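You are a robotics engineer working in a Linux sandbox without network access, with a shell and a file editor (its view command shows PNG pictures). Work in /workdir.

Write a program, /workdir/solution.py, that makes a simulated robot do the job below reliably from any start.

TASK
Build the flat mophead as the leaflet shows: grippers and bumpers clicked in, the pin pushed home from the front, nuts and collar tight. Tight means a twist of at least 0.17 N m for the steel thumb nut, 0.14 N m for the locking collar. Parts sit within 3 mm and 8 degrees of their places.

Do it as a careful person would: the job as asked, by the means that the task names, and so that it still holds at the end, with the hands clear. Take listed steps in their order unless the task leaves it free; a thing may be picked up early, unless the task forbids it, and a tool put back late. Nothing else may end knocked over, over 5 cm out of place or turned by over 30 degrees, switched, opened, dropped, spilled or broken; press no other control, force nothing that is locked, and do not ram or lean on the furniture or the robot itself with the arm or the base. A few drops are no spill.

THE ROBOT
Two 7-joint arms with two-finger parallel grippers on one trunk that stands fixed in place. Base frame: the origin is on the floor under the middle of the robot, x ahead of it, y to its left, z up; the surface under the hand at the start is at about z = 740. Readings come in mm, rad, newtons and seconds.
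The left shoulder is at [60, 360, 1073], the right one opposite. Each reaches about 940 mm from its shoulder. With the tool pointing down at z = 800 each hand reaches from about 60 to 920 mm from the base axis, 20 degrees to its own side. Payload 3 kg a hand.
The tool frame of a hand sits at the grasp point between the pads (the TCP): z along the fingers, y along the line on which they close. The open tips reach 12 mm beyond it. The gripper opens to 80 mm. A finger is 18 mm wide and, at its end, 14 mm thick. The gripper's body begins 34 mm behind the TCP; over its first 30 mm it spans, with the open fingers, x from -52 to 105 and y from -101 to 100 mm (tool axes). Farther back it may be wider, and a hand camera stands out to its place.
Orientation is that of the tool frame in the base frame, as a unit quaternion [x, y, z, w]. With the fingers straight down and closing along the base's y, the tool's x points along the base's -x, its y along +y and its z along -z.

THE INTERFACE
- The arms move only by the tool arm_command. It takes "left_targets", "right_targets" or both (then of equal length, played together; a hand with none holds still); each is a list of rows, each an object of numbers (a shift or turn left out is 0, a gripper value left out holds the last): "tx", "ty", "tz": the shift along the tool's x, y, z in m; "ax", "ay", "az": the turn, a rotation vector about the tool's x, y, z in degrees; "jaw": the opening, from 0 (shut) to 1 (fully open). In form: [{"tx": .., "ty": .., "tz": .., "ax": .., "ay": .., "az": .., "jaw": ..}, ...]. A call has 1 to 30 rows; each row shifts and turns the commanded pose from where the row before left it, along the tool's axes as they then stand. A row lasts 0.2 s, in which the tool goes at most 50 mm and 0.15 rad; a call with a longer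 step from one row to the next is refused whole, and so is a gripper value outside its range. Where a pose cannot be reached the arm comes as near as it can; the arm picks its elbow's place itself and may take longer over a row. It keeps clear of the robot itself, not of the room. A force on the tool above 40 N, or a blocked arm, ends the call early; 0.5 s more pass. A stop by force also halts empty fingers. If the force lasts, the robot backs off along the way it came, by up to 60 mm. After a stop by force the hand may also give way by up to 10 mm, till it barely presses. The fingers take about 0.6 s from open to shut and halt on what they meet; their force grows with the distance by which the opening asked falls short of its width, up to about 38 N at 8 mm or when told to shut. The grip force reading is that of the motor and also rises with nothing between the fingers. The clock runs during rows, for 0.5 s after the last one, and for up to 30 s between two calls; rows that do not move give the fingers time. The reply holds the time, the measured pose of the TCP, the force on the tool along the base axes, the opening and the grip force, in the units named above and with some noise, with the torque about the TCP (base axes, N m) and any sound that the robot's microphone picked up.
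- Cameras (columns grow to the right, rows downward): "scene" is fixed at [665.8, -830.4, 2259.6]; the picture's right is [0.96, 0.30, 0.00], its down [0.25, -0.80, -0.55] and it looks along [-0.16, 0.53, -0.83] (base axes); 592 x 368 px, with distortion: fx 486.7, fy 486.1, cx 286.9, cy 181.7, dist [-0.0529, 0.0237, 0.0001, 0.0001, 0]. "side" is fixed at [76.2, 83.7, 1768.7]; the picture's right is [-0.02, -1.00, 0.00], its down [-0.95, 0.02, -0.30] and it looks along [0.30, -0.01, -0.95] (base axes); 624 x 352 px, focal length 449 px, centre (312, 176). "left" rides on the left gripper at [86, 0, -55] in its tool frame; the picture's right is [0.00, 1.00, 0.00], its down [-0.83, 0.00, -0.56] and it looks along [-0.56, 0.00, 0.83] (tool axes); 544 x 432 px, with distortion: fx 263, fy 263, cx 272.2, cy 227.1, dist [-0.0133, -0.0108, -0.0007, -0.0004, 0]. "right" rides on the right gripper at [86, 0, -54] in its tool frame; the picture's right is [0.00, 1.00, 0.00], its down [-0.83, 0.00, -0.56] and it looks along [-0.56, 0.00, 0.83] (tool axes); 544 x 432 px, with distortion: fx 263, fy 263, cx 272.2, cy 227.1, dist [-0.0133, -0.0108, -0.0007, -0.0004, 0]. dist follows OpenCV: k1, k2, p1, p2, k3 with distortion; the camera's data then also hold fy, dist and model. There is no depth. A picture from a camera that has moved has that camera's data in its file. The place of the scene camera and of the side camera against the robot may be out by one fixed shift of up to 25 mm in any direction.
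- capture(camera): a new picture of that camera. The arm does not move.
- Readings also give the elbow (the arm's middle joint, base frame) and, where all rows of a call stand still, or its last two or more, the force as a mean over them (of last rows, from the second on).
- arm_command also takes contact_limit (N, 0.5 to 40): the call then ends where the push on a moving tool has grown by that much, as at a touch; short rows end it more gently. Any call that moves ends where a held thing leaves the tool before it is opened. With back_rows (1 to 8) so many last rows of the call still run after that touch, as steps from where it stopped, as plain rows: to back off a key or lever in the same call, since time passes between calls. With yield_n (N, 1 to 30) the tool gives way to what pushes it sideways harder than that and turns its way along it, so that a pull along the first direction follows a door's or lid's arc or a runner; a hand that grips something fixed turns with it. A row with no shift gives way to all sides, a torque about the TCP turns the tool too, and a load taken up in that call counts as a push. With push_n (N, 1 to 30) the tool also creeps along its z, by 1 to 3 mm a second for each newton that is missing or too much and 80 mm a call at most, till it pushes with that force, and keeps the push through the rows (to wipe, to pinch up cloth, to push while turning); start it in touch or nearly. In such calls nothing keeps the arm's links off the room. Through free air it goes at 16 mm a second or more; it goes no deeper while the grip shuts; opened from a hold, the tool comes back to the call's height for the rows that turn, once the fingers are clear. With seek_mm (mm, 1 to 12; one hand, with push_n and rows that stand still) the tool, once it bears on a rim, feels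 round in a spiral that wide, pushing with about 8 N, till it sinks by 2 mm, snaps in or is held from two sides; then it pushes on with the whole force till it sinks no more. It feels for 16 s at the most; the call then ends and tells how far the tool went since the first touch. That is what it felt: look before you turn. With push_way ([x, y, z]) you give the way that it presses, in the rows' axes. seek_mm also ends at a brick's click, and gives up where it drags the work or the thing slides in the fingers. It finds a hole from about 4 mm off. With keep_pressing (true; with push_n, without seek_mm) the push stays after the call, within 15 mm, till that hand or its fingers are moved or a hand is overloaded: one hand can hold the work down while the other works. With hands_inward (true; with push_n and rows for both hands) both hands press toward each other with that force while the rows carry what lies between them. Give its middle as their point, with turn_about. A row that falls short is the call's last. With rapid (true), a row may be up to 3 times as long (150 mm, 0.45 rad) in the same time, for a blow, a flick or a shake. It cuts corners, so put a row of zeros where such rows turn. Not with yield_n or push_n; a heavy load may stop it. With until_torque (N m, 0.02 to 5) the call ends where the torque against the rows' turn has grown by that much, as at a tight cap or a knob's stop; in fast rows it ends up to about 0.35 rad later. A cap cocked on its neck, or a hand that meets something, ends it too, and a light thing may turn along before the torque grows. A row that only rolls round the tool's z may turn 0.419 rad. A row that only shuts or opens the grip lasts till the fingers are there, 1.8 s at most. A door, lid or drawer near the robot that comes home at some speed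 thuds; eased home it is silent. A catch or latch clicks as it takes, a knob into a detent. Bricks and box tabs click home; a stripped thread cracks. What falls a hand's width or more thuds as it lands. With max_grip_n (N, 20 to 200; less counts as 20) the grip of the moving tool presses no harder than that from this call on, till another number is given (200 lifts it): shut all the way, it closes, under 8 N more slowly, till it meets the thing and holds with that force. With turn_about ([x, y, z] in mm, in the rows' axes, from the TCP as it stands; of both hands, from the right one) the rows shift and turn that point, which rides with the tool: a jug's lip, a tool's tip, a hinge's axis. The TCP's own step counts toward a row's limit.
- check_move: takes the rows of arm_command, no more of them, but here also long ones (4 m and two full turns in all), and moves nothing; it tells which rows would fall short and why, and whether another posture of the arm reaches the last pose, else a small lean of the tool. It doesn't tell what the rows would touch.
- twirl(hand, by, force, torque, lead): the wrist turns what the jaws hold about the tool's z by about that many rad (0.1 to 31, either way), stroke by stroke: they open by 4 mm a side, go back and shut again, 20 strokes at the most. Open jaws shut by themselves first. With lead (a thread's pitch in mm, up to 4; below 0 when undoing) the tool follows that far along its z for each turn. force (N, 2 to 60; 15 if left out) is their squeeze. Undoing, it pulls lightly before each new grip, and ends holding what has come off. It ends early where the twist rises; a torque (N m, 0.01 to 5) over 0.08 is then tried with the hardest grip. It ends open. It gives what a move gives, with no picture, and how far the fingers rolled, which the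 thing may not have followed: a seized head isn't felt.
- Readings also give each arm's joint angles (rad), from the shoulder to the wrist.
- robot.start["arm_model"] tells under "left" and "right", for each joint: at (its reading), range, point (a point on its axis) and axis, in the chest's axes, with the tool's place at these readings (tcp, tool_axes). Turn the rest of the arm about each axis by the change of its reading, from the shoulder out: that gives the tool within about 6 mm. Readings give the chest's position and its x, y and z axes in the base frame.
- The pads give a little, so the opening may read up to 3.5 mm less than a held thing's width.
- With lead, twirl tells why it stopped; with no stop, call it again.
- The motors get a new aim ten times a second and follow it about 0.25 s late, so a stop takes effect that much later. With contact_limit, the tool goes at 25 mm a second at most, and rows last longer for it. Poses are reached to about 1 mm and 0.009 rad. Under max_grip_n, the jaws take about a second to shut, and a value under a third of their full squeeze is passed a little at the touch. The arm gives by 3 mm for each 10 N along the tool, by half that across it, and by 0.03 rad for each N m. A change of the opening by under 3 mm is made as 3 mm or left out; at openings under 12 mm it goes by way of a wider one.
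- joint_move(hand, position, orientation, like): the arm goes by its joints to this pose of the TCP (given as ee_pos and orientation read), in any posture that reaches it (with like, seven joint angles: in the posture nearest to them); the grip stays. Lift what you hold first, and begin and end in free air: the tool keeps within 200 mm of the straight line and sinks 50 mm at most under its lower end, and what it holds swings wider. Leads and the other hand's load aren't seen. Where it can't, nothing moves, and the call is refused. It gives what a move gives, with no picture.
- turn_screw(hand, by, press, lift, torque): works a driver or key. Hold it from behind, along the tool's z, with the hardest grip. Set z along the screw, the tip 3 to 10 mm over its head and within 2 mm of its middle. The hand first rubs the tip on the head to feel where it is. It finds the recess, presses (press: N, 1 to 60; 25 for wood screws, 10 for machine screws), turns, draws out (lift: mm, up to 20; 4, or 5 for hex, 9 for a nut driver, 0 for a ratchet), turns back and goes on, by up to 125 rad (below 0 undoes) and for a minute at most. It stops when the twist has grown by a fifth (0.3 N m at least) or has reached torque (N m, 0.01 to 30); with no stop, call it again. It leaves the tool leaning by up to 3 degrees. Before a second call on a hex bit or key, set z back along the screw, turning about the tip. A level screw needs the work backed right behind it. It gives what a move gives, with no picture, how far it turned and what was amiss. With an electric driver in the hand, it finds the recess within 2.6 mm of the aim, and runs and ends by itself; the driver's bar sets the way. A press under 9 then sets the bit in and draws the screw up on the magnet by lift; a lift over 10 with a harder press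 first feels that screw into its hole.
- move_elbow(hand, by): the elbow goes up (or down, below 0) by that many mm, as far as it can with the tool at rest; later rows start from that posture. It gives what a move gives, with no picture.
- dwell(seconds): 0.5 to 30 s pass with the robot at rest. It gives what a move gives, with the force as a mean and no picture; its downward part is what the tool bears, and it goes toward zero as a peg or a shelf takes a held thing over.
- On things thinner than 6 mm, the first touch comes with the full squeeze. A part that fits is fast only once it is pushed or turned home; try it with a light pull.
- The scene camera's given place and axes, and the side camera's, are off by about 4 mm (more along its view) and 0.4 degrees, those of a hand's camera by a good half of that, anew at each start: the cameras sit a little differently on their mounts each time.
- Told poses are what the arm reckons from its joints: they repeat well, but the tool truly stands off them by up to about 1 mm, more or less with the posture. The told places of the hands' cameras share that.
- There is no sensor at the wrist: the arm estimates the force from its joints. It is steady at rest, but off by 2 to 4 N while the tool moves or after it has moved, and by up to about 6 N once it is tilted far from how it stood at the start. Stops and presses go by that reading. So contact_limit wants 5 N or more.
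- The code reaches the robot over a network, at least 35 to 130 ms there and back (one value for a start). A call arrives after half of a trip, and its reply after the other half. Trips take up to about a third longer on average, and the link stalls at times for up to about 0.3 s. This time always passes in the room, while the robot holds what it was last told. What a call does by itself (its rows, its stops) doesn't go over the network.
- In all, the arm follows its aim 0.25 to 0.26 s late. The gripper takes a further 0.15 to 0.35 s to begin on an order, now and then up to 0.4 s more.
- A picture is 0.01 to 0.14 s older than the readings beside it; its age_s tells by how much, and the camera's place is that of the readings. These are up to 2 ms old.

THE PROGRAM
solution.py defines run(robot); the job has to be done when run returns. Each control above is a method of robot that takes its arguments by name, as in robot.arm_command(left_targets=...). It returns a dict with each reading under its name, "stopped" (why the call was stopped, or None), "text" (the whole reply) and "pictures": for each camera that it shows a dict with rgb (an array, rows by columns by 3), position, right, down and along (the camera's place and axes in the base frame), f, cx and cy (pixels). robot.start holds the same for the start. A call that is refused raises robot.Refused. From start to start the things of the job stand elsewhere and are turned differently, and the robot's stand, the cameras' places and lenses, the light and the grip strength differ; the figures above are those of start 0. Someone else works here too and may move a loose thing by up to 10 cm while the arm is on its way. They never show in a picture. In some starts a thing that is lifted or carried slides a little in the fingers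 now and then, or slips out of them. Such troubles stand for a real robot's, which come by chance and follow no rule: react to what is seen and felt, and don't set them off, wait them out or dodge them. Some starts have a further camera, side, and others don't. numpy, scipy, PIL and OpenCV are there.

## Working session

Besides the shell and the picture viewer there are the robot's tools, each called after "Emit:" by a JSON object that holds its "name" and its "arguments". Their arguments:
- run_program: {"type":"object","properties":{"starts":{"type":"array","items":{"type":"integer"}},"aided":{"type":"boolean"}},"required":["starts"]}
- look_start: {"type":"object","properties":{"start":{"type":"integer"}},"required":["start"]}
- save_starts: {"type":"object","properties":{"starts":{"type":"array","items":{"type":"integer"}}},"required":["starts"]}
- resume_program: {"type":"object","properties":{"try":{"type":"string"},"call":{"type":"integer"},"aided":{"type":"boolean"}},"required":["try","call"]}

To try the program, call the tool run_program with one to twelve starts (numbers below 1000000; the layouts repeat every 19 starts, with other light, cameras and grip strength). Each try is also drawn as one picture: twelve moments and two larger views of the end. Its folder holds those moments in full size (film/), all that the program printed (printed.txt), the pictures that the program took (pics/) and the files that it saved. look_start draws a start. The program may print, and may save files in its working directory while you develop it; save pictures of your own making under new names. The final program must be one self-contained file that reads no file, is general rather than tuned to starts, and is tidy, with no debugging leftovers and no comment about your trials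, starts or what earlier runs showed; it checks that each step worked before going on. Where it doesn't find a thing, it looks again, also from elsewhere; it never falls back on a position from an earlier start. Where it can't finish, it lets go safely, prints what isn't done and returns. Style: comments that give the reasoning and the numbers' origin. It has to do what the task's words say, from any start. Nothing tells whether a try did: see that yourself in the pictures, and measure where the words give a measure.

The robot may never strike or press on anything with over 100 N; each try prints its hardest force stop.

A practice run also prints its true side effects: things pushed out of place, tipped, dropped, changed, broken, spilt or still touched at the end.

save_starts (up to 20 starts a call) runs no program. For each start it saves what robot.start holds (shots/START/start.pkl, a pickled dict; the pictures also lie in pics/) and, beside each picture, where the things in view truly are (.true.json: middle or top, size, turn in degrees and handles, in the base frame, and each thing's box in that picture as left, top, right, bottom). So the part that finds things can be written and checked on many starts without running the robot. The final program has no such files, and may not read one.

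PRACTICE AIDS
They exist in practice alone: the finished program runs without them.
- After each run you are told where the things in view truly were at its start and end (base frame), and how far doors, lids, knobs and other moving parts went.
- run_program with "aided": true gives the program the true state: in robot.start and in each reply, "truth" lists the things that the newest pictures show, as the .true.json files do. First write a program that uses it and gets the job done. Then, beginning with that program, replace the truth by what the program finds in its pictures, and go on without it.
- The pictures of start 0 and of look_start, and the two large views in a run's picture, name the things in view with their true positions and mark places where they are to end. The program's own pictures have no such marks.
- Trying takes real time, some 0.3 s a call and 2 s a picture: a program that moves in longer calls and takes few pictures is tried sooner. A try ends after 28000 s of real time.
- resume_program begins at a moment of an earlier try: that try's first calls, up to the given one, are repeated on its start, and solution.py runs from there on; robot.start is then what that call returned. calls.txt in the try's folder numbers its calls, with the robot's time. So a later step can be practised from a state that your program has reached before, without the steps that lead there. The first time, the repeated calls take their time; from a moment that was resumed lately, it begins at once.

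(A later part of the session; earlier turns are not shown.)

```bash
cd /workdir && ls && wc -l src/*.py && cat dev/mk.sh dev/final.sh dev/lg.py && cat src/g_job.py
```

```text
__pycache__
dev
exp
keep
pics
runs
shots
solution.py
src
start0
  312 src/a_geo.py
  216 src/b_vis.py
  193 src/c_find.py
  176 src/d_arm.py
  158 src/e_bench.py
  215 src/f_plan.py
  466 src/g_job.py
 1736 total
#!/bin/bash
# development build: sources + hooks (+ extra python lines given as arguments)
cd /workdir; cat src/[a-g]_*.py dev/debug.py > solution.py; for l in "$@"; do echo "$l" >> solution.py; done; python3 -m py_compile solution.py
#!/bin/bash
cd /workdir; cat src/[a-g]_*.py > solution.py; python3 -m py_compile solution.py
import sys,re,glob
def rundir(r):
    a,_,b=str(r).partition('/'); return glob.glob(f'/workdir/runs/{int(a):03d}_start{b or "*"}')[0]
d=rundir(sys.argv[1]); a,b=int(sys.argv[2]),int(sys.argv[3]); pat=sys.argv[4] if len(sys.argv)>4 else ''
for l in open(d+'/log.txt'):
    m=re.match(r'\[(\d+) t\d+\] (.*)',l)
    if not m: print(l.rstrip()[:200]); continue
    if a<=int(m[1])<=b and re.search(pat,l):
        s=re.sub(r'np.float64','',m[2]).strip()
        s=re.sub(r'stopped in row (\d+) \(\w+ hand\): ',r'STOP\1 ',s).replace('the force on the tool changed by as much as was asked','touch').replace('the torque grew by the amount asked','torque')
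        s=re.sub(r'; the commanded pose.*','',s); s=re.sub(r'(\w+)<[\w<]+',r'\1',s); s=re.sub(r' +',' ',s)
        s=re.sub(r'(\d\.\d\d\d)\d+',r'\1',s); s=re.sub(r'the \w+ tool went since the first touch','went',s).replace('stopped: the twist at the wrist rose to the torque asked for','TIGHT').replace('fingers rolled','rolled')
        s=s.replace('; yaw','').replace(', lean','').replace(',','').replace("'",'').replace('contact_limit','cl').replace('until_torque','ut').replace('max_grip_n','mg').replace('share ','').replace('-0. ','0 ').replace('0. ','0 ')
        s=re.sub(r' g[\d.]+','',s); s=re.sub(r' Mz-?[\d.]+','',s)
        print(m[1],s[:int(sys.argv[5]) if len(sys.argv)>5 else 170])


# ---------------------------------------------------------------------------------------------
# The job
# ---------------------------------------------------------------------------------------------

# The fork and the socket sit with play, so what goes onto them is aimed at them, not at the frame.
BASES = {'socket': ('fork', (3, 3, 1, 1, 0.3, 1)), 'pin': ('fork', (2, 2, 1, 0.3, 0.3, 1)), 'collar': ('socket', (3, 3, 1, 1, 1, 1))}
CLICKED = {'gripper': 14.2, 'bumper': 14.9}     # the parts that click in, and their heights
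TIPS = 12.4                                     # how far the shut tips reach beyond the TCP


class Job:
    def __init__(self, robot):
        self.link = Link(robot)
        self.arms = [Arm(self.link, name) for name in ('left', 'right')]
        self.bench = Bench()
        self.planner = Planner(self.bench, self.arms)
        self.tight = []
        self.surveys = 0

    # Getting about and looking round

    def other(self, arm):
        return self.arms[arm is self.arms[0]]

    def travel(self, arm, goal, flipped=False):
        route = self.planner.route(arm, goal, flipped)
        if route is None:
            self.park(arm)
            route = self.planner.route(arm, goal, flipped)
        if route is None:
            raise Trouble(f'there is no clear way for the {arm.name} hand')
        start, end, joints = route
        arm.go(start)
        arm.posture(end, joints)
        arm.go(goal)

    def park(self, arm):
        goal = parked(arm)
        if norm(arm.pose.to(goal)) > 5:
            route = self.planner.route(arm, goal)
            # With no way known to be clear, the one that begins high is the safest.
            arm.line(route[0] if route else arm.pose.at_height(max(arm.pose.p[2], TABLE + 220)))
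            arm.posture(goal, arm.solve(goal))

    def survey(self, leniency=0.0):
        """Each hand looks down from four places over its half of the table; every other time, from others."""
        shift = np.array([-30, -45]) * (self.surveys % 2)
        self.surveys += 1
        views = []
        for arm in self.arms:
            self.park(arm)
        for arm in self.arms:
            arm.jaw(80)
            own = []
            for x, y in np.array([(440, 370), (440, 125), (670, 125), (670, 370)]) + shift:
                pose = Pose((x, y * arm.side, parked(arm).p[2]), parked(arm).R)
                if norm(arm.pose.to(pose)) > 5:
                    arm.posture(pose, arm.solve(pose))
                own.append(arm.look())
            arm.posture(parked(arm), arm.solve(parked(arm)))
            if arm.tint is None:
                arm.calibrate(own)
            views += own
        self.bench.survey(views, leniency)

    def refit(self, thing, views):
        """Places a loose part more exactly. From afar, the socket's turn and the clamp's ends are in doubt."""
        kind, yaws = thing.kind, {'socket': range(0, 180, 30), 'clamp': (0, 180)}.get(thing.kind, (0,))
        fits = [fit_shape(views, thing.shape, thing.pose @ level(0, 0, 0, yaw), slack_at_rest(kind, thing.pose, 4, 8),
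                          self.bench.hiding(thing), (8, 5, 3, 2)) for yaw in yaws]
        best = max(fits, key=lambda fit: fit.share + 0.03 * (fit is fits[0]))
        if best.share < 0.42:
            raise Trouble(f'the {PARTS[kind].name} is not where it was')
        thing.move(best.pose if kind == 'pin' or thing.tipped else best.pose.at_height(thing.pose.p[2]))

    def refit_frame(self, view, others):
        """The frame is loose, and work on it shifts it by a few mm."""
        frame = self.bench.frame

        def fit_from(*shift):
            return fit_shape([view], frame.shape, frame.pose @ level(*shift), (3, 3, 1.5, 0.3, 0.3, 1), others, (8, 5, 3, 2))

        fit = fit_from(0, 0, 0)
        if fit.count < 40:
            return      # too little of it is in view to tell anything
        if fit.share < 0.6:
            fit = max((fit_from(*shift) for shift in mesh((-8, 0, 8), (-8, 0, 8), [0], (-2.5, 0, 2.5))), key=lambda fit: fit.share)
        if fit.share < 0.5:
            raise Trouble('the frame is not where it was')
        frame.move(level(*fit.pose.p[:2], TABLE, fit.pose.yaw))

    def refit_part(self, view, kind, seat, slack, others=(), offsets=(Pose(),)):
        """The best fit of a part that sits on the frame, at one of the offsets from its seat."""
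        frame = self.bench.frame.pose
        others = [(self.bench.assembly(seat), frame), *others]
        return max((fit_shape([view], SHAPES[kind], frame @ seat @ offset, slack, others) for offset in offsets), key=lambda fit: fit.share)

    # Taking and leaving

    def take(self, planning):
        """Plans, looks from high up, plans anew if the part lies otherwise, looks from near by, and takes it."""
        for _ in range(3):
            plan = planning()
            if plan is None:
                raise Trouble('the part was not found, or no hand can get at it')
            arm, thing = plan.arm, plan.thing
            thing.move(plan.start)
            self.park(self.other(arm))
            self.travel(arm, (plan.start @ plan.grip).raised(115))
            arm.jaw(plan.width + 12)
            high = arm.look()
            self.bench.check_unmoved(high)
            self.refit(thing, [high])
            change = plan.start.to(thing.pose)
            if norm(change[:2]) < 7 and norm(change[3:]) < 10:
                break
        else:
            raise Trouble(f'the {PARTS[thing.kind].name} looks different each time')
        arm.go((thing.pose @ plan.grip).raised(45), rest=1)
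        self.refit(thing, [arm.look()])
        grasp = thing.pose @ plan.grip
        arm.go(grasp.raised(30), stride=8)
        if arm.feel(grasp, 8, 4):
            if arm.pose.p[2] > grasp.p[2] + 4:
                raise Trouble(f'something is in the way at the {PARTS[thing.kind].name}')
            arm.go(arm.pose.raised(1))
        self.grip(arm, thing, plan.width)
        arm.go(arm.pose.raised(50))
        return plan

    def grip(self, arm, thing, width):
        """Shuts the jaws, and measures the part's pose in them while the table still fixes its height."""
        arm.jaw(0)
        if abs(arm.width - width) > 2.5:
            raise Trouble(f'the jaws shut on {arm.width} mm, not on the {PARTS[thing.kind].name}')
        view = arm.look()
        fit = fit_shape([view], thing.shape, thing.pose, slack_at_rest(thing.kind, thing.pose, 2, 3), self.bench.hiding(thing))
        self.bench.loose.remove(thing)
        arm.load, arm.inhand, arm.held_width = thing, view.tool.inv @ fit.pose, arm.width
        arm.sighted = self.sight_load(arm, view, arm.inhand)

    def sight_load(self, arm, view, inhand):
        """The held part's pose in the tool as one picture gives it. It can slide along the pads and
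        swivel between them."""
        shape = [Placed(solid, inhand, True) for solid in arm.load.shape]
        fit = fit_shape([view], shape, view.tool, (3, 0.5, 3, 0.5, 5, 0.5), (), (8, 5, 3, 2))
        return Fit(view.tool.inv @ fit.pose @ inhand, fit.share, fit.edges)

    def follow_load(self, arm, view):
        """Checks that the part is still held. One picture misjudges depth, so only a plain shift of
        the outline from where it was first seen counts as a slide."""
        name = PARTS[arm.load.kind].name
        if abs(arm.width - arm.held_width) > 3:
            raise Trouble(f'the {name} has slipped from the fingers')
        now = self.sight_load(arm, view, arm.sighted.pose)
        if now.share < 0.5 * arm.sighted.share:
            raise Trouble(f'the {name} has shifted far in the fingers')
        slide = now.pose @ arm.sighted.pose.inv
        if any(np.abs(e.misses(view.tool @ slide) - e.misses(view.tool)).max() > 2.5 for e in now.edges):
            arm.inhand, arm.sighted = slide @ arm.inhand, now
        return [(arm.load.shape, view.tool @ arm.inhand)]

    def let_go(self, arm, gap=10):
        thing, pose = arm.load, arm.pose @ arm.inhand
        arm.load = None
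        arm.jaw(arm.width + gap)
        return thing, pose

    def lay(self, arm, place, gap=10):
        """Sets the load on the table and opens the jaws."""
        self.travel(arm, (place @ arm.inhand.inv).raised(60))
        self.follow_load(arm, arm.look())
        goal = place @ arm.inhand.inv
        arm.feel(goal.raised(5), 8, 4) or arm.feel(goal.raised(-4))
        if arm.pose.p[2] > goal.p[2] + 7:
            self.bench.fixed.append(clutter(place.p[:2] + mesh((-20, 20), (-20, 20))))
            raise Trouble('the free spot is taken')
        thing, pose = self.let_go(arm, gap)
        thing.move(at_rest(thing.kind, pose.p[:2], place.yaw))
        self.bench.loose.append(thing)
        return thing

    def move_aside(self, plan):
        tipped = plan.thing.tipped
        self.lay(plan.arm, plan.place)
        plan.arm.go(plan.arm.pose.raised(60))
        if tipped:
            self.survey()

    # Putting together

    def aim(self, arm, seat, turn=Pose()):
        """Looks, and tells where the tool must be for its load to sit in the seat."""
        view, kind = arm.look(), arm.load.kind
        held = self.follow_load(arm, view)
        self.refit_frame(view, held)
        place = self.bench.frame.pose @ seat
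        if kind in BASES:
            base, slack = BASES[kind]
            fit = self.refit_part(view, base, PARTS[base].seats[0], slack, held)
            if fit.share < 0.4:
                raise Trouble(f'the {PARTS[base].name} is not in its place')
            seen = fit.pose @ PARTS[base].seats[0].inv @ seat
            place = level(*seen.p[:2], seen.p[2] if kind == 'pin' else place.p[2], seen.yaw)
        return place @ turn @ arm.inhand.inv

    def mount(self, plan):
        """Lowers the held part into its seat, pushes it home and lets go."""
        arm, kind, seat, snaps = plan.arm, plan.thing.kind, plan.seat, self.link.snaps
        part, start = PARTS[kind], seat.raised(THREADS[kind].length if kind in THREADS else 0)
        turn = level(0, 0, 0, plan.place.yaw - (self.bench.frame.pose @ seat).yaw)
        goal = self.bench.frame.pose @ start @ turn @ arm.inhand.inv
        self.travel(arm, goal.raised(part.entry + 45))
        goal = self.aim(arm, start, turn)
        for _ in range(3):
            arm.go(goal.raised(part.entry + 10), rest=1)
            goal = self.aim(arm, start, turn)
            if self.lower(arm, goal, part) or self.link.snaps > snaps:
                break
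            arm.feel(arm.pose.at_height(goal.p[2] + part.entry + 10), 10, 4)
        else:
            raise Trouble(f'the {part.name} does not go in')
        self.let_go(arm)
        self.bench.set_built(self.bench.built + [(kind, seat)])
        arm.go(arm.pose.raised(50), rest=1)
        self.inspect(arm, kind, seat, start @ turn)
        if kind in CLICKED and self.link.snaps == snaps:
            self.press(arm, kind, seat)

    def lower(self, arm, goal, part):
        """Goes down till the part bears, and tells if it got home. On a rim it feels round for the way in."""
        def gap():
            return arm.pose.p[2] - goal.p[2]

        arm.go(goal.raised(part.entry + 3), stride=3)
        arm.feel(goal.raised(-4))
        if gap() > 2.5:
            # A part that has only caught on a chamfer goes on; a search would then drag the frame about.
            arm.push(8)
        if gap() > 2.5:
            arm.push(part.push, seek_mm=4)
        elif part.push > 20:
            arm.push(part.push)
        return gap() < 2.5

    def inspect(self, arm, kind, seat, expected):
        """Checks by sight that a part has stayed where it was left."""
        view = arm.look()
        self.refit_frame(view, [])
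        frame = self.bench.frame.pose
        fit = fit_shape([view], SHAPES[kind], frame @ expected, (2, 2, 2, 1, 1, 2 * (kind not in ROUND)), [(self.bench.assembly(seat), frame)])
        if fit.share < 0.3 or norm((frame @ expected).to(fit.pose)[:3]) > 5:
            self.bench.set_built([entry for entry in self.bench.built if entry[1] is not seat])
            raise Trouble(f'the {PARTS[kind].name} does not sit in its place')

    def press(self, arm, kind, seat):
        """Clicks a part in with the shut tips."""
        top = downward((self.bench.frame.pose @ seat)((0, 0, CLICKED[kind] + TIPS)), arm.pose.yaw)
        arm.jaw(0)
        arm.go(top.raised(35), top.raised(7))
        arm.feel(top.raised(-4))
        arm.push(30)
        arm.go(top.raised(50))

    def screw(self, kind, seat):
        """Screws a nut or the collar down in strokes, and tightens it."""
        thread, width = THREADS[kind], PARTS[kind].holds[0][3]
        tcp = (self.bench.frame.pose @ seat).raised(thread.height).p
        plan = self.planner.screwing(kind, tcp)
        if plan is None:
            raise Trouble(f'no hand has room to turn the {PARTS[kind].name}')
        _, arm, yaw, stroke = plan
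        self.park(self.other(arm))
        self.travel(arm, downward(tcp, yaw).raised(50))
        arm.jaw(width + 10)
        view = arm.look()
        self.bench.check_unmoved(view)
        self.refit_frame(view, [])
        fit = self.refit_part(view, kind, seat, (2, 2, 1, 0, 0, 0), offsets=[level(0, 0, up) for up in np.linspace(0, thread.length, 3)])
        if fit.share < 0.5:
            raise Trouble(f'the {PARTS[kind].name} is not on its thread')
        ready = downward((*fit.pose.p[:2], tcp[2]), yaw)
        arm.go(ready.raised(25))
        if arm.feel(ready, 8, 4) and arm.pose.p[2] > tcp[2] + 3:
            raise Trouble(f'the fingers do not pass round the {PARTS[kind].name}')

        def twist(angle, torque):
            """One stroke at a time, so that the hand stays where it has room. Tells if the torque was met."""
            reply = self.link.call('twirl', hand=arm.name, by=np.radians(angle), torque=torque, lead=thread.pitch)
            arm.go(ready)
            return 'torque asked' in (reply['stopped'] or '')

        if not any(twist(stroke, thread.tight) for _ in range(int(2 * 360 * thread.length / thread.pitch / stroke))):
            raise Trouble(f'the {PARTS[kind].name} does not get tight')
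        # Half as much again for margin, or as much as the pads can give before they slip.
        twist(30, 1.6 * thread.tight)
        arm.go(ready.raised(50), rest=1)
        self.inspect(arm, kind, seat, seat)
        self.tight.append(seat)

    def insert_pin(self, plan):
        arm, seat = plan.arm, plan.seat
        # The jaws open by 2 mm a side only, so that the pin can't roll off while the hand tilts.
        pin = self.lay(arm, plan.place, 4)
        arm.go(arm.pose.raised(2), (pin.pose @ PIN_HOLD).raised(3), rest=1)
        self.refit(pin, [arm.look()])
        grasp = at_rest('pin', pin.pose.p[:2], plan.place.yaw) @ PIN_HOLD
        arm.go(grasp.raised(3))
        if arm.feel(grasp.raised(-4), 5, 1):
            arm.go(arm.pose.raised(1.2), rest=1)
        self.grip(arm, pin, plan.width)
        arm.go(arm.pose.raised(60))

        def short(gap):
            return Pose((-gap, 0, 0))

        self.travel(arm, self.bench.frame.pose @ seat @ short(60) @ arm.inhand.inv, flipped=True)
        goal = self.aim(arm, seat)
        self.hold_frame(self.other(arm))
        way = (self.bench.frame.pose @ seat).R[:, 0]

        def gap():
            return (goal.p - arm.pose.p) @ way

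        try:
            for _ in range(3):
                for ahead in (50, 41):
                    arm.go(goal.moved(-ahead * way), rest=1)
                    goal = self.aim(arm, seat)
                arm.go(goal.moved(-36 * way), rest=1)
                arm.feel(goal.moved(2 * way), 6)
                if gap() > 28:
                    arm.push(12, way, seek_mm=3)
                if gap() < 28:
                    # It catches as it enters the rear cheek. The held frame stands 14 N.
                    arm.feel(goal.moved(4 * way), PARTS['pin'].push, 1)
                if gap() < 8:
                    break
                arm.line(arm.pose.moved((gap() - 50) * way), stride=3)
            else:
                raise Trouble('the pin does not go in')
            self.let_go(arm)
            self.bench.set_built(self.bench.built + [('pin', seat)])
            arm.go(arm.pose.moved(-30 * way), rest=1)
            self.push_pin_home(arm, 0)
        finally:
            helper = self.other(arm)
            helper.line(helper.pose.raised(70))
            self.park(helper)

    def hold_frame(self, arm):
        """Presses the loose frame to the table, on a rear gripper, turned to keep clear of the other hand."""
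        frame = self.bench.frame.pose
        top = downward(frame((-arm.side * RING_X, RING_Y, PLATE + CLICKED['gripper'] + TIPS)), frame.yaw + 90 - arm.side * 140)
        arm.jaw(0)
        self.travel(arm, top.raised(70))
        arm.go(top.raised(6))
        arm.feel(top.raised(-4))
        arm.push(30, keep_pressing=True)

    def push_pin_home(self, arm, least):
        """With the hand in front of the pin: pushes it in with the shut tips, so many times at least
        and till it is seen to be home. The pictures put its head up to 1.5 mm too far out."""
        seat = PARTS['pin'].seats[0]
        for pushes in range(4):
            view = arm.look()
            self.refit_frame(view, [])
            fork = self.refit_part(view, 'fork', PARTS['fork'].seats[0], BASES['pin'][1]).pose
            home = fork @ PARTS['fork'].seats[0].inv @ seat
            fit = self.refit_part(view, 'pin', seat, (3, 1, 1, 0, 0.3, 0.3), offsets=[Pose((-out, 0, 0)) for out in (0, 4, 8, 12)])
            out = -home.to(fit.pose)[0]
            if fit.share > 0.4 and out < 2.5 and pushes >= least:
                return
            # At this slant the tips' front edge lies 15 mm ahead of the TCP and 3.7 mm under it.
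            touch = level(*home.p, home.yaw) @ downward((-PIN_HEAD - 15, 0, 3.7), 180, PIN_TILT)
            way, back = home.R[:, 0], arm.pose
            arm.jaw(0)
            arm.go(touch.moved(-(out + 6) * way), rest=1)
            arm.feel(touch.moved(1.5 * way), 6 + out, 1)
            arm.go(back, rest=1)
            arm.jaw(30)
        raise Trouble('the pin is not home')

    def check_pin(self):
        """Twisting the collar works the pin out a little."""
        before = self.bench.frame.pose @ PARTS['pin'].seats[0] @ Pose((-35, 0, 0)) @ PIN_HOLD
        best = cheapest((self.planner.cost(arm, before, 30, [self.bench.frame], (0, 50), True), arm) for arm in self.arms)
        if best is None:
            raise Trouble('no hand gets in front of the pin')
        arm = best[1]
        self.park(self.other(arm))
        arm.jaw(30)
        self.travel(arm, before.moved(before.R[:, 2] * (-30, -30, 0)), flipped=True)
        arm.go(before, rest=1)
        self.push_pin_home(arm, 1)

    # The steps, and what is done when one goes wrong

    def free_pin(self):
        if self.planner.freeing_pin():
            self.move_aside(self.take(self.planner.freeing_pin))

    def fit_part(self, kind, count):
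        """Sees to it that so many parts of a kind are on the frame."""
        moved = []
        while len(PARTS[kind].seats) - len(self.bench.open_seats(kind)) < count:
            plan = self.take(lambda: self.planner.next_move(kind, moved))
            if plan.seat is None:
                self.move_aside(plan)
                moved.append(plan.thing)
                if len(moved) > 4:
                    raise Trouble(f'no hand can get at the {PARTS[kind].name}')
            elif kind == 'pin':
                self.insert_pin(plan)
            else:
                self.mount(plan)
        for _, seat in [entry for entry in self.bench.built if entry[0] == kind and kind in THREADS]:
            if seat not in self.tight:
                self.screw(kind, seat)

    def stand_clear(self):
        """Lays down what is held, and takes the hands away."""
        for arm in sorted(self.arms, key=lambda arm: arm.pose.p[2]):
            if arm.load and arm.width > 8:
                arm.feel(arm.pose.at_height(max(arm.pose.p[2], TABLE + 110)), 15, 5)
                arm.held_width, arm.sighted = arm.width, Fit(arm.sighted.pose)
                self.lay(arm, self.planner.putting_down(arm))
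            arm.load = None
            if arm.pose.p[2] < TABLE + 160:
                arm.jaw(arm.width + 6)
                arm.line(arm.pose.raised(50))
            self.park(arm)

    def attempt(self, step, tries=6):
        """Does a step; after a trouble it clears the hands, looks round again and begins the step anew."""
        for failures in range(tries):
            try:
                if failures or self.bench.frame is None:
                    self.stand_clear()
                    self.survey(0.04 * max(failures - 1, 0))
                step()
                return True
            except Trouble as trouble:
                print(f'Trouble: {trouble}.')
        return False

    def steps(self):
        yield 'making room for the pin', self.free_pin
        for kind, part in PARTS.items():
            for count in range(1, len(part.seats) + 1):
                yield f'{part.name} {count} of {len(part.seats)}', functools.partial(self.fit_part, kind, count)
        yield 'the last check of the pin', self.check_pin


def run(robot):
    job = Job(robot)
    undone = list(job.steps())
    while undone and job.attempt(undone[0][1]):
        undone.pop(0)
    try:
        job.stand_clear()
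    except Trouble as trouble:
        print(f'The hands are not clear: {trouble}.')
    print(f"Not done: {', '.join(name for name, _ in undone)}." if undone else 'The mophead is built.')
```

```bash
cd /workdir && cat src/d_arm.py src/e_bench.py
```

```text
# ---------------------------------------------------------------------------------------------
# Moving
# ---------------------------------------------------------------------------------------------

class Trouble(Exception):
    """A step did not go as it should; it may be tried again."""


class Link:
    """The robot, with its latest readings."""

    def __init__(self, robot):
        self.robot, self.readings = robot, robot.start
        self.snaps = 0      # how often a part was heard to click in

    def call(self, control, **arguments):
        try:
            reply = getattr(self.robot, control)(**arguments)
        except self.robot.Refused as refusal:
            raise Trouble(f'{control} was refused: {refusal}') from None
        if 'left_ee_pos' in reply:
            self.readings = reply
        self.snaps += any('snap' in line or 'click' in line for line in reply['text'].split('\n') if 'heard' in line)
        return reply


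def as_row(step):
    return dict(zip(('tx', 'ty', 'tz', 'ax', 'ay', 'az'), map(float, np.r_[step[:3] / 1000, step[3:]])))


STILL = {'tx': 0.0}


class Arm:
    def __init__(self, link, name):
        self.link, self.name = link, name
        self.side = 1 if name == 'left' else -1
        start = link.robot.start
        model = start['arm_model'][name]
        chest = Pose(start['chest position'], np.array(start['chest axes']).T)
        self.zero, self.limits = np.array(model['at']), np.array(model['range'])
        self.pivots, self.axes = chest(model['point']), np.array(model['axis']) @ chest.R.T
        self.tool_at_zero = chest @ Pose(model['tcp'], Rotation.from_matrix(np.array(model['tool_axes']).T).as_matrix())
        self.fix, self.tint, self.mounts = Pose(), None, []
        # The thing in the jaws, its pose in the tool's axes, its width and how it was first seen there.
        self.load = self.inhand = self.held_width = self.sighted = None

    def read(self, what):
        return self.link.readings[f'{self.name}_{what}']

    @property
    def pose(self):
        return Pose(self.read('ee_pos'), Rotation.from_quat(self.read('orientation')).as_matrix())

    @property
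    def joints(self):
        return np.array(self.read('joint angles'), float)

    @property
    def width(self):
        return float(self.read('grip_width'))

    @property
    def force(self):
        return np.array(self.read('ft_force'), float)

    def forward(self, joints):
        """The tool's pose at these joint angles (rad), and a point on each joint's axis, and the axes."""
        chain, pivots, axes = Pose(), [], []
        for pivot, axis, angle in zip(self.pivots, self.axes, joints - self.zero):
            pivots.append(chain(pivot))
            axes.append(chain.R @ axis)
            turn = cv2.Rodrigues(axis * angle)[0]
            chain = chain @ Pose(pivot - turn @ pivot, turn)
        return chain @ self.tool_at_zero, np.array(pivots), np.array(axes)

    def solve(self, pose, near=None, flipped=False):
        """Joint angles that reach the pose well within their ranges, or None.

        Unless a posture is given to stay near, the third joint is held at 0. The elbow then stands
        straight over the line from shoulder to wrist, farthest from walls, table and other arm.
        flipped asks for the posture in which the forearm is rolled over.
        """
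        if near is None:
            out = pose.p - 200 * pose.R[:, 2] - self.pivots[0]
            bearing = np.arctan2(out[1], out[0])
            middle = self.limits[6].mean()
            roll = wrap(self.side * (np.radians(pose.yaw) - bearing) - middle, 2 * np.pi) + middle
            near = [-self.side * bearing, 0.4, 0] + ([2.2, -1.9, 0.6, -0.5] if flipped else [2.0, 0, 0.8, roll])
        joints, free = np.array(near, float), [0, 1, 3, 4, 5, 6]
        for _ in range(20):
            tool, pivots, axes = self.forward(joints)
            error = np.r_[pose.p - tool.p, cv2.Rodrigues(pose.R @ tool.R.T)[0].ravel()]
            if norm(error[:3]) < 0.2 and norm(error[3:]) < 0.002:
                return joints if self.leeway(joints) > 0 else None
            jacobian = np.vstack([np.cross(axes, tool.p - pivots).T, axes.T])
            step = np.linalg.lstsq(jacobian[:, free], error, rcond=1e-7)[0]
            joints[free] += step * min(1.0, 0.5 / np.abs(step).max())
        return None

    def leeway(self, joints):
        """The least room that a joint has (rad). Under 0.7 rad the elbow is all but straight."""
        return min((joints - self.limits[:, 0]).min() - 0.04, (self.limits[:, 1] - joints).min() - 0.04, joints[3] - 0.7)

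    def rows(self, rows, **options):
        for first in range(0, len(rows), 30):
            reply = self.link.call('arm_command', **{f'{self.name}_targets': rows[first:first + 30]}, **options)
            if reply['stopped']:
                break
        return reply

    def line(self, *goals, stride=40.0, rest=0, **options):
        """Goes straight through the goals, stride mm a row at most, and then rests for some rows."""
        rows, here = [], self.pose
        for goal in goals:
            whole = here.to(goal)
            count = int(max(1, np.ceil(norm(whole[:3]) / stride), np.ceil(norm(whole[3:]) / 7)))
            way = [here.nudged(whole * k / count) for k in range(count + 1)]
            rows += [as_row(a.to(b)) for a, b in zip(way, way[1:])]
            here = goal
        return self.rows(rows + [STILL] * rest, **options)

    def arrived(self, reply, goal):
        if reply['stopped'] or norm(self.pose.p - goal.p) > 8:
            raise Trouble(f"the {self.name} hand was held up: {reply['stopped'] or 'out of reach'}")

    def go(self, *goals, **options):
        """A move through free air. Rows count from the commanded pose, which the tool may not have had."""
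        if max(np.abs(self.pose.to(goal)).max() for goal in goals) > 0.4:
            reply = self.line(*goals, **options)
            if not reply['stopped'] and norm(self.pose.p - goals[-1].p) > 3:
                reply = self.line(goals[-1], **options)
            self.arrived(reply, goals[-1])

    def feel(self, goal, limit=5, stride=1.5):
        """Goes slowly till it touches something, and tells if it did."""
        return bool(self.line(goal, stride=stride, contact_limit=limit)['stopped'])

    def push(self, force, way=(0, 0, -1), **options):
        """Presses along a direction of the base frame."""
        way = self.pose.R.T @ way
        self.rows([STILL] * 8, push_n=force, push_way=way.tolist(), **options)
        if not options:
            # A plain push leaves the commanded pose ahead of the tool, by what the arm has given.
            self.rows([as_row(np.r_[-force * way * (0.15, 0.15, 0.3), 0, 0, 0])])

    def posture(self, pose, joints):
        self.arrived(self.link.call('joint_move', hand=self.name, position=pose.p.tolist(),
                                    orientation=Rotation.from_matrix(pose.R).as_quat().tolist(), like=joints.tolist()), pose)

    def jaw(self, width):
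        if abs(width - self.width) > 1:
            self.rows([{'jaw': float(np.clip(width / 80, 0, 1))}])

    def view_of(self, picture):
        view = View(picture, self.fix, self.tint)
        # The camera's pose is told in finer steps than the tool's, so the tool is placed from it.
        self.mounts.append(view.told.inv @ self.pose)
        mount = Pose(np.median([m.p for m in self.mounts], axis=0), Rotation.from_matrix([m.R for m in self.mounts]).mean().as_matrix())
        view.tool = view.told @ mount
        view.hand = [(fingers(self.width), view.tool, 1.5)]
        return view

    def calibrate(self, views):
        """Learns the camera's place on its mount and its colour cast from views over the table."""
        fixes = sorted((camera_fix(view, self.width) for view in views), key=lambda fix: -fix[1])[:3]
        self.fix = Pose(np.median([fix.p for fix, _ in fixes], axis=0), fixes[0][0].R)
        top = mesh(np.arange(460, 700, 8), np.arange(-380, 400, 8), [TABLE])
        self.tint = np.median(np.vstack([view.sample('log', view.project(top[view.shows(top)])[None])[0] for view in views]), 0)
        for view in views:
            view.camera, view.tint = view.told @ self.fix, self.tint

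    def look(self):
        return self.view_of(self.link.call('capture', camera=self.name)['pictures'][self.name])


# ---------------------------------------------------------------------------------------------
# What is known of the bench
# ---------------------------------------------------------------------------------------------

class Thing:
    """Something on the table. The hands keep pad mm off its cloud of surface points."""

    def __init__(self, kind, pose, shape=None, pad=4.0):
        self.kind, self.shape, self.pad = kind, shape or SHAPES[kind], pad
        self.move(pose)

    def move(self, pose):
        self.pose = pose
        self.cloud, self.tones = skin(self.shape, pose, 10 if self.kind == 'leaflet' else 5)

    @property
    def tipped(self):
        return self.kind != 'pin' and not upright(self.pose)


def clutter(blob):
    """A patch that is no part. The tallest such thing, the socket's stand, is 22 mm high."""
    middle, size, yaw = cv2.minAreaRect(blob.astype(np.float32))
    return Thing('clutter', level(*middle, TABLE, yaw), [Box(*[(-s / 2, s / 2) for s in size], (0, 22))])


# The tones in the order of search, the parts that have them, and the least patch (mm2) that can be one.
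TONED = (('black', ['socket'], 150), ('green', ['fork'], 400), ('yellow', ['bumper'], 400), ('blue', ['gripper'], 200),
         ('red', ['collar', 'pin'], 80), ('grey', ['clamp', 'nut'], 100))
# The share of edges, the likeness and the bore that a part must show. Colour alone tells the coloured
# ones; the grey ones have to be told from the socket's stand and the pin's rest.
PROOF = {'clamp': (0.65, 0.6, 0.5), 'nut': (0.6, 0.2, 0.6), 'pin': (0.52, 0.25, 0), 'other': (0.5, 0.55, 0)}


class Bench:
    def __init__(self):
        self.frame = None
        self.built = []         # (kind, seat) of each part that is on the frame
        self.loose = []
        self.fixed = []         # the leaflet, and clutter
        self.top = None         # the table's front edge, and its right and left edge
        self.walls = {}

    @property
    def things(self):
        return [self.frame] * bool(self.frame) + self.loose + self.fixed

    def assembly(self, without=None):
        """The frame with its parts. Only what is clicked in sits exactly enough to place the frame by."""
        return SHAPES['frame'] + [Placed(solid, seat, kind in ('gripper', 'bumper'))
                                  for kind, seat in self.built if seat is not without for solid in SHAPES[kind]]

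    def open_seats(self, kind):
        return [seat for seat in PARTS[kind].seats if (kind, seat) not in self.built]

    def set_built(self, built):
        self.built = built
        self.frame = Thing('frame', self.frame.pose, self.assembly(), 0)

    def survey(self, views, leniency=0.0):
        """Finds everything anew, from views that cover the table."""
        search = Search(views)
        if self.top is None:
            front, edges, darker = search.table_edges()
            self.top = front, edges[-1], edges[1]
            # Beyond a free edge the floor shows, darker by 0.8 or more; else a wall stands 30 mm off it.
            self.walls = {side: side * edges[side] + 25 for side in SIDES if darker[side] < 0.55}
        front, right, left = self.top
        within = (XS > front + 5)[:, None] & (YS > right + 5) & (YS < left - 8)

        edge = search.bar(search.plan(TONES[1:], 8) * within, 380, 90, np.arange(-180, 0, 2), True)[1]
        rough = edge @ level(0, 45, 0)
        fit = fit_shape(search.near(rough.p) or views, self.assembly(), rough, (4, 4, 0, 0, 0, 1.5), (), (8, 5, 3, 2, 2))
        if fit.share < 0.5:
            raise Trouble('the frame is not in sight')
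        self.frame = Thing('frame', level(*fit.pose.p[:2], TABLE, fit.pose.yaw), self.assembly(), 0)
        search.explain(self.frame.shape, self.frame.pose)

        foot = search.bar(search.plan(TONES[1:], 0) * within, 420, 16, np.arange(-120, -60, 1.5), False)[1]
        self.loose, self.fixed = [], [Thing('leaflet', foot, pad=8)]
        search.explain(SHAPES['leaflet'], foot, 5)
        within &= (XS < foot.p[0] + 150)[:, None]

        for tone, kinds, least in TONED:
            # A second round takes apart what lay in one patch.
            for _ in range(2):
                self.find_parts(search, search.blobs([tone], within, least), kinds, leniency)
        # What is left over is clutter, but for the shade inside the collar.
        collars = [thing.pose.p[:2] for thing in self.loose if thing.kind == 'collar']
        self.fixed += [clutter(blob) for blob in search.blobs(TONES[1:-1], within, 100)
                       if all(norm(blob.mean(0) - middle) > 15 for middle in collars)]

    def missing(self, kind):
        return len(self.open_seats(kind)) - sum(thing.kind == kind for thing in self.loose)

    def find_parts(self, search, blobs, kinds, leniency):
        found = []
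        for k, blob in enumerate(blobs):
            for kind in filter(self.missing, kinds):
                fit, likeness = search.identify(kind, blob, rests_of(kind))
                shown = np.array([fit.share, likeness, bore_shows(search.near(fit.pose.p) or search.views, kind, fit.pose)])
                if (shown >= np.array(PROOF.get(kind, PROOF['other'])) - leniency).all():
                    found.append((shown.sum(), k, kind, fit.pose))
        taken = set()
        for _, k, kind, pose in sorted(found, key=lambda entry: -entry[0]):
            if k not in taken and self.missing(kind):
                taken.add(k)
                self.loose.append(Thing(kind, pose.at_height(TABLE) if kind != 'pin' and upright(pose) else pose))
                search.explain(SHAPES[kind], pose)

    def hiding(self, but=None):
        """What may stand in a line of sight."""
        return [(thing.shape, thing.pose) for thing in [self.frame] + self.loose if thing is not but]

    def check_unmoved(self, view):
        """Someone else works here: each coloured part in plain view of an empty hand must be where it was."""
        for thing in self.loose:
            points = thing.cloud[thing.tones != 'hole']
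            seen = view.shows(points, self.hiding(thing))
            if thing.kind in ('nut', 'clamp', 'pin') or seen.mean() < 0.7 or norm((points[0] - view.camera.p)[:2]) > 260:
                continue
            column, row = view.project(points[seen]).round().astype(int).T
            if (view.map('tones')[row, column] == TONES.index(thing.shape[0].tone)).mean() < 0.3:
                raise Trouble(f'a {PARTS[thing.kind].name} is no longer where it was')

    def rooms(self, tool, boxes, skip=(), enough=30.0):
        """How far boxes in a tool's axes stay from each wall and each thing, up to enough."""
        corners = tool(np.vstack([box.corners for box in boxes]))
        rooms = [wall - (side * corners[:, 1]).max() for side, wall in self.walls.items()]
        lo, hi, back = corners.min(0) - enough, corners.max(0) + enough, tool.inv
        for thing in self.things:
            points = back(thing.cloud[((thing.cloud > lo) & (thing.cloud < hi)).all(1)])
            near = len(points) and thing not in skip
            rooms.append(min(box.distance(points).min() for box in boxes) - thing.pad if near else enough)
        return np.array(rooms + [enough])

    def arm_room(self, arm, joints):
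        """How far wrist and forearm stay from the walls and from what is tall. They are taken as
        balls; the forearm's flat side stands out by 130 mm along the wrist's axis."""
        tool, pivots, axes = arm.forward(joints)
        wrist, elbow = pivots[5], pivots[3]
        balls = np.array([tool((0, 0, -135)), tool((0, 0, -200)), wrist, (wrist + elbow) / 2, elbow,
                          wrist + 70 * axes[5], wrist - 70 * axes[5]])
        radii = np.array([60, 60, 65, 75, 80, 60, 60])
        rooms = [wall - (side * balls[:, 1] + radii).max() for side, wall in self.walls.items()]
        tall = np.vstack([np.zeros(3)] + [thing.cloud[thing.cloud[:, 2] > TABLE + 60] for thing in self.things])
        return min(rooms + [(np.linalg.norm(tall[:, None] - balls, axis=2) - radii).min()])

    def free_spots(self, near, room, skip=()):
        """Places on the table with so much room round them, the nearest first."""
        front, right, left = self.top
        behind = self.fixed[0].pose.p[0] if self.fixed else 700
        spots = mesh(np.arange(front + 60, behind - 40, 25), np.arange(right + 60, left - 60, 25))
        taken = np.vstack([thing.cloud[::2, :2] for thing in self.things if thing not in skip])
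        spots = [spot for spot in spots if np.linalg.norm(taken - spot, axis=1).min() > room]
        return sorted(spots, key=lambda spot: norm(spot - near[:2]))
```

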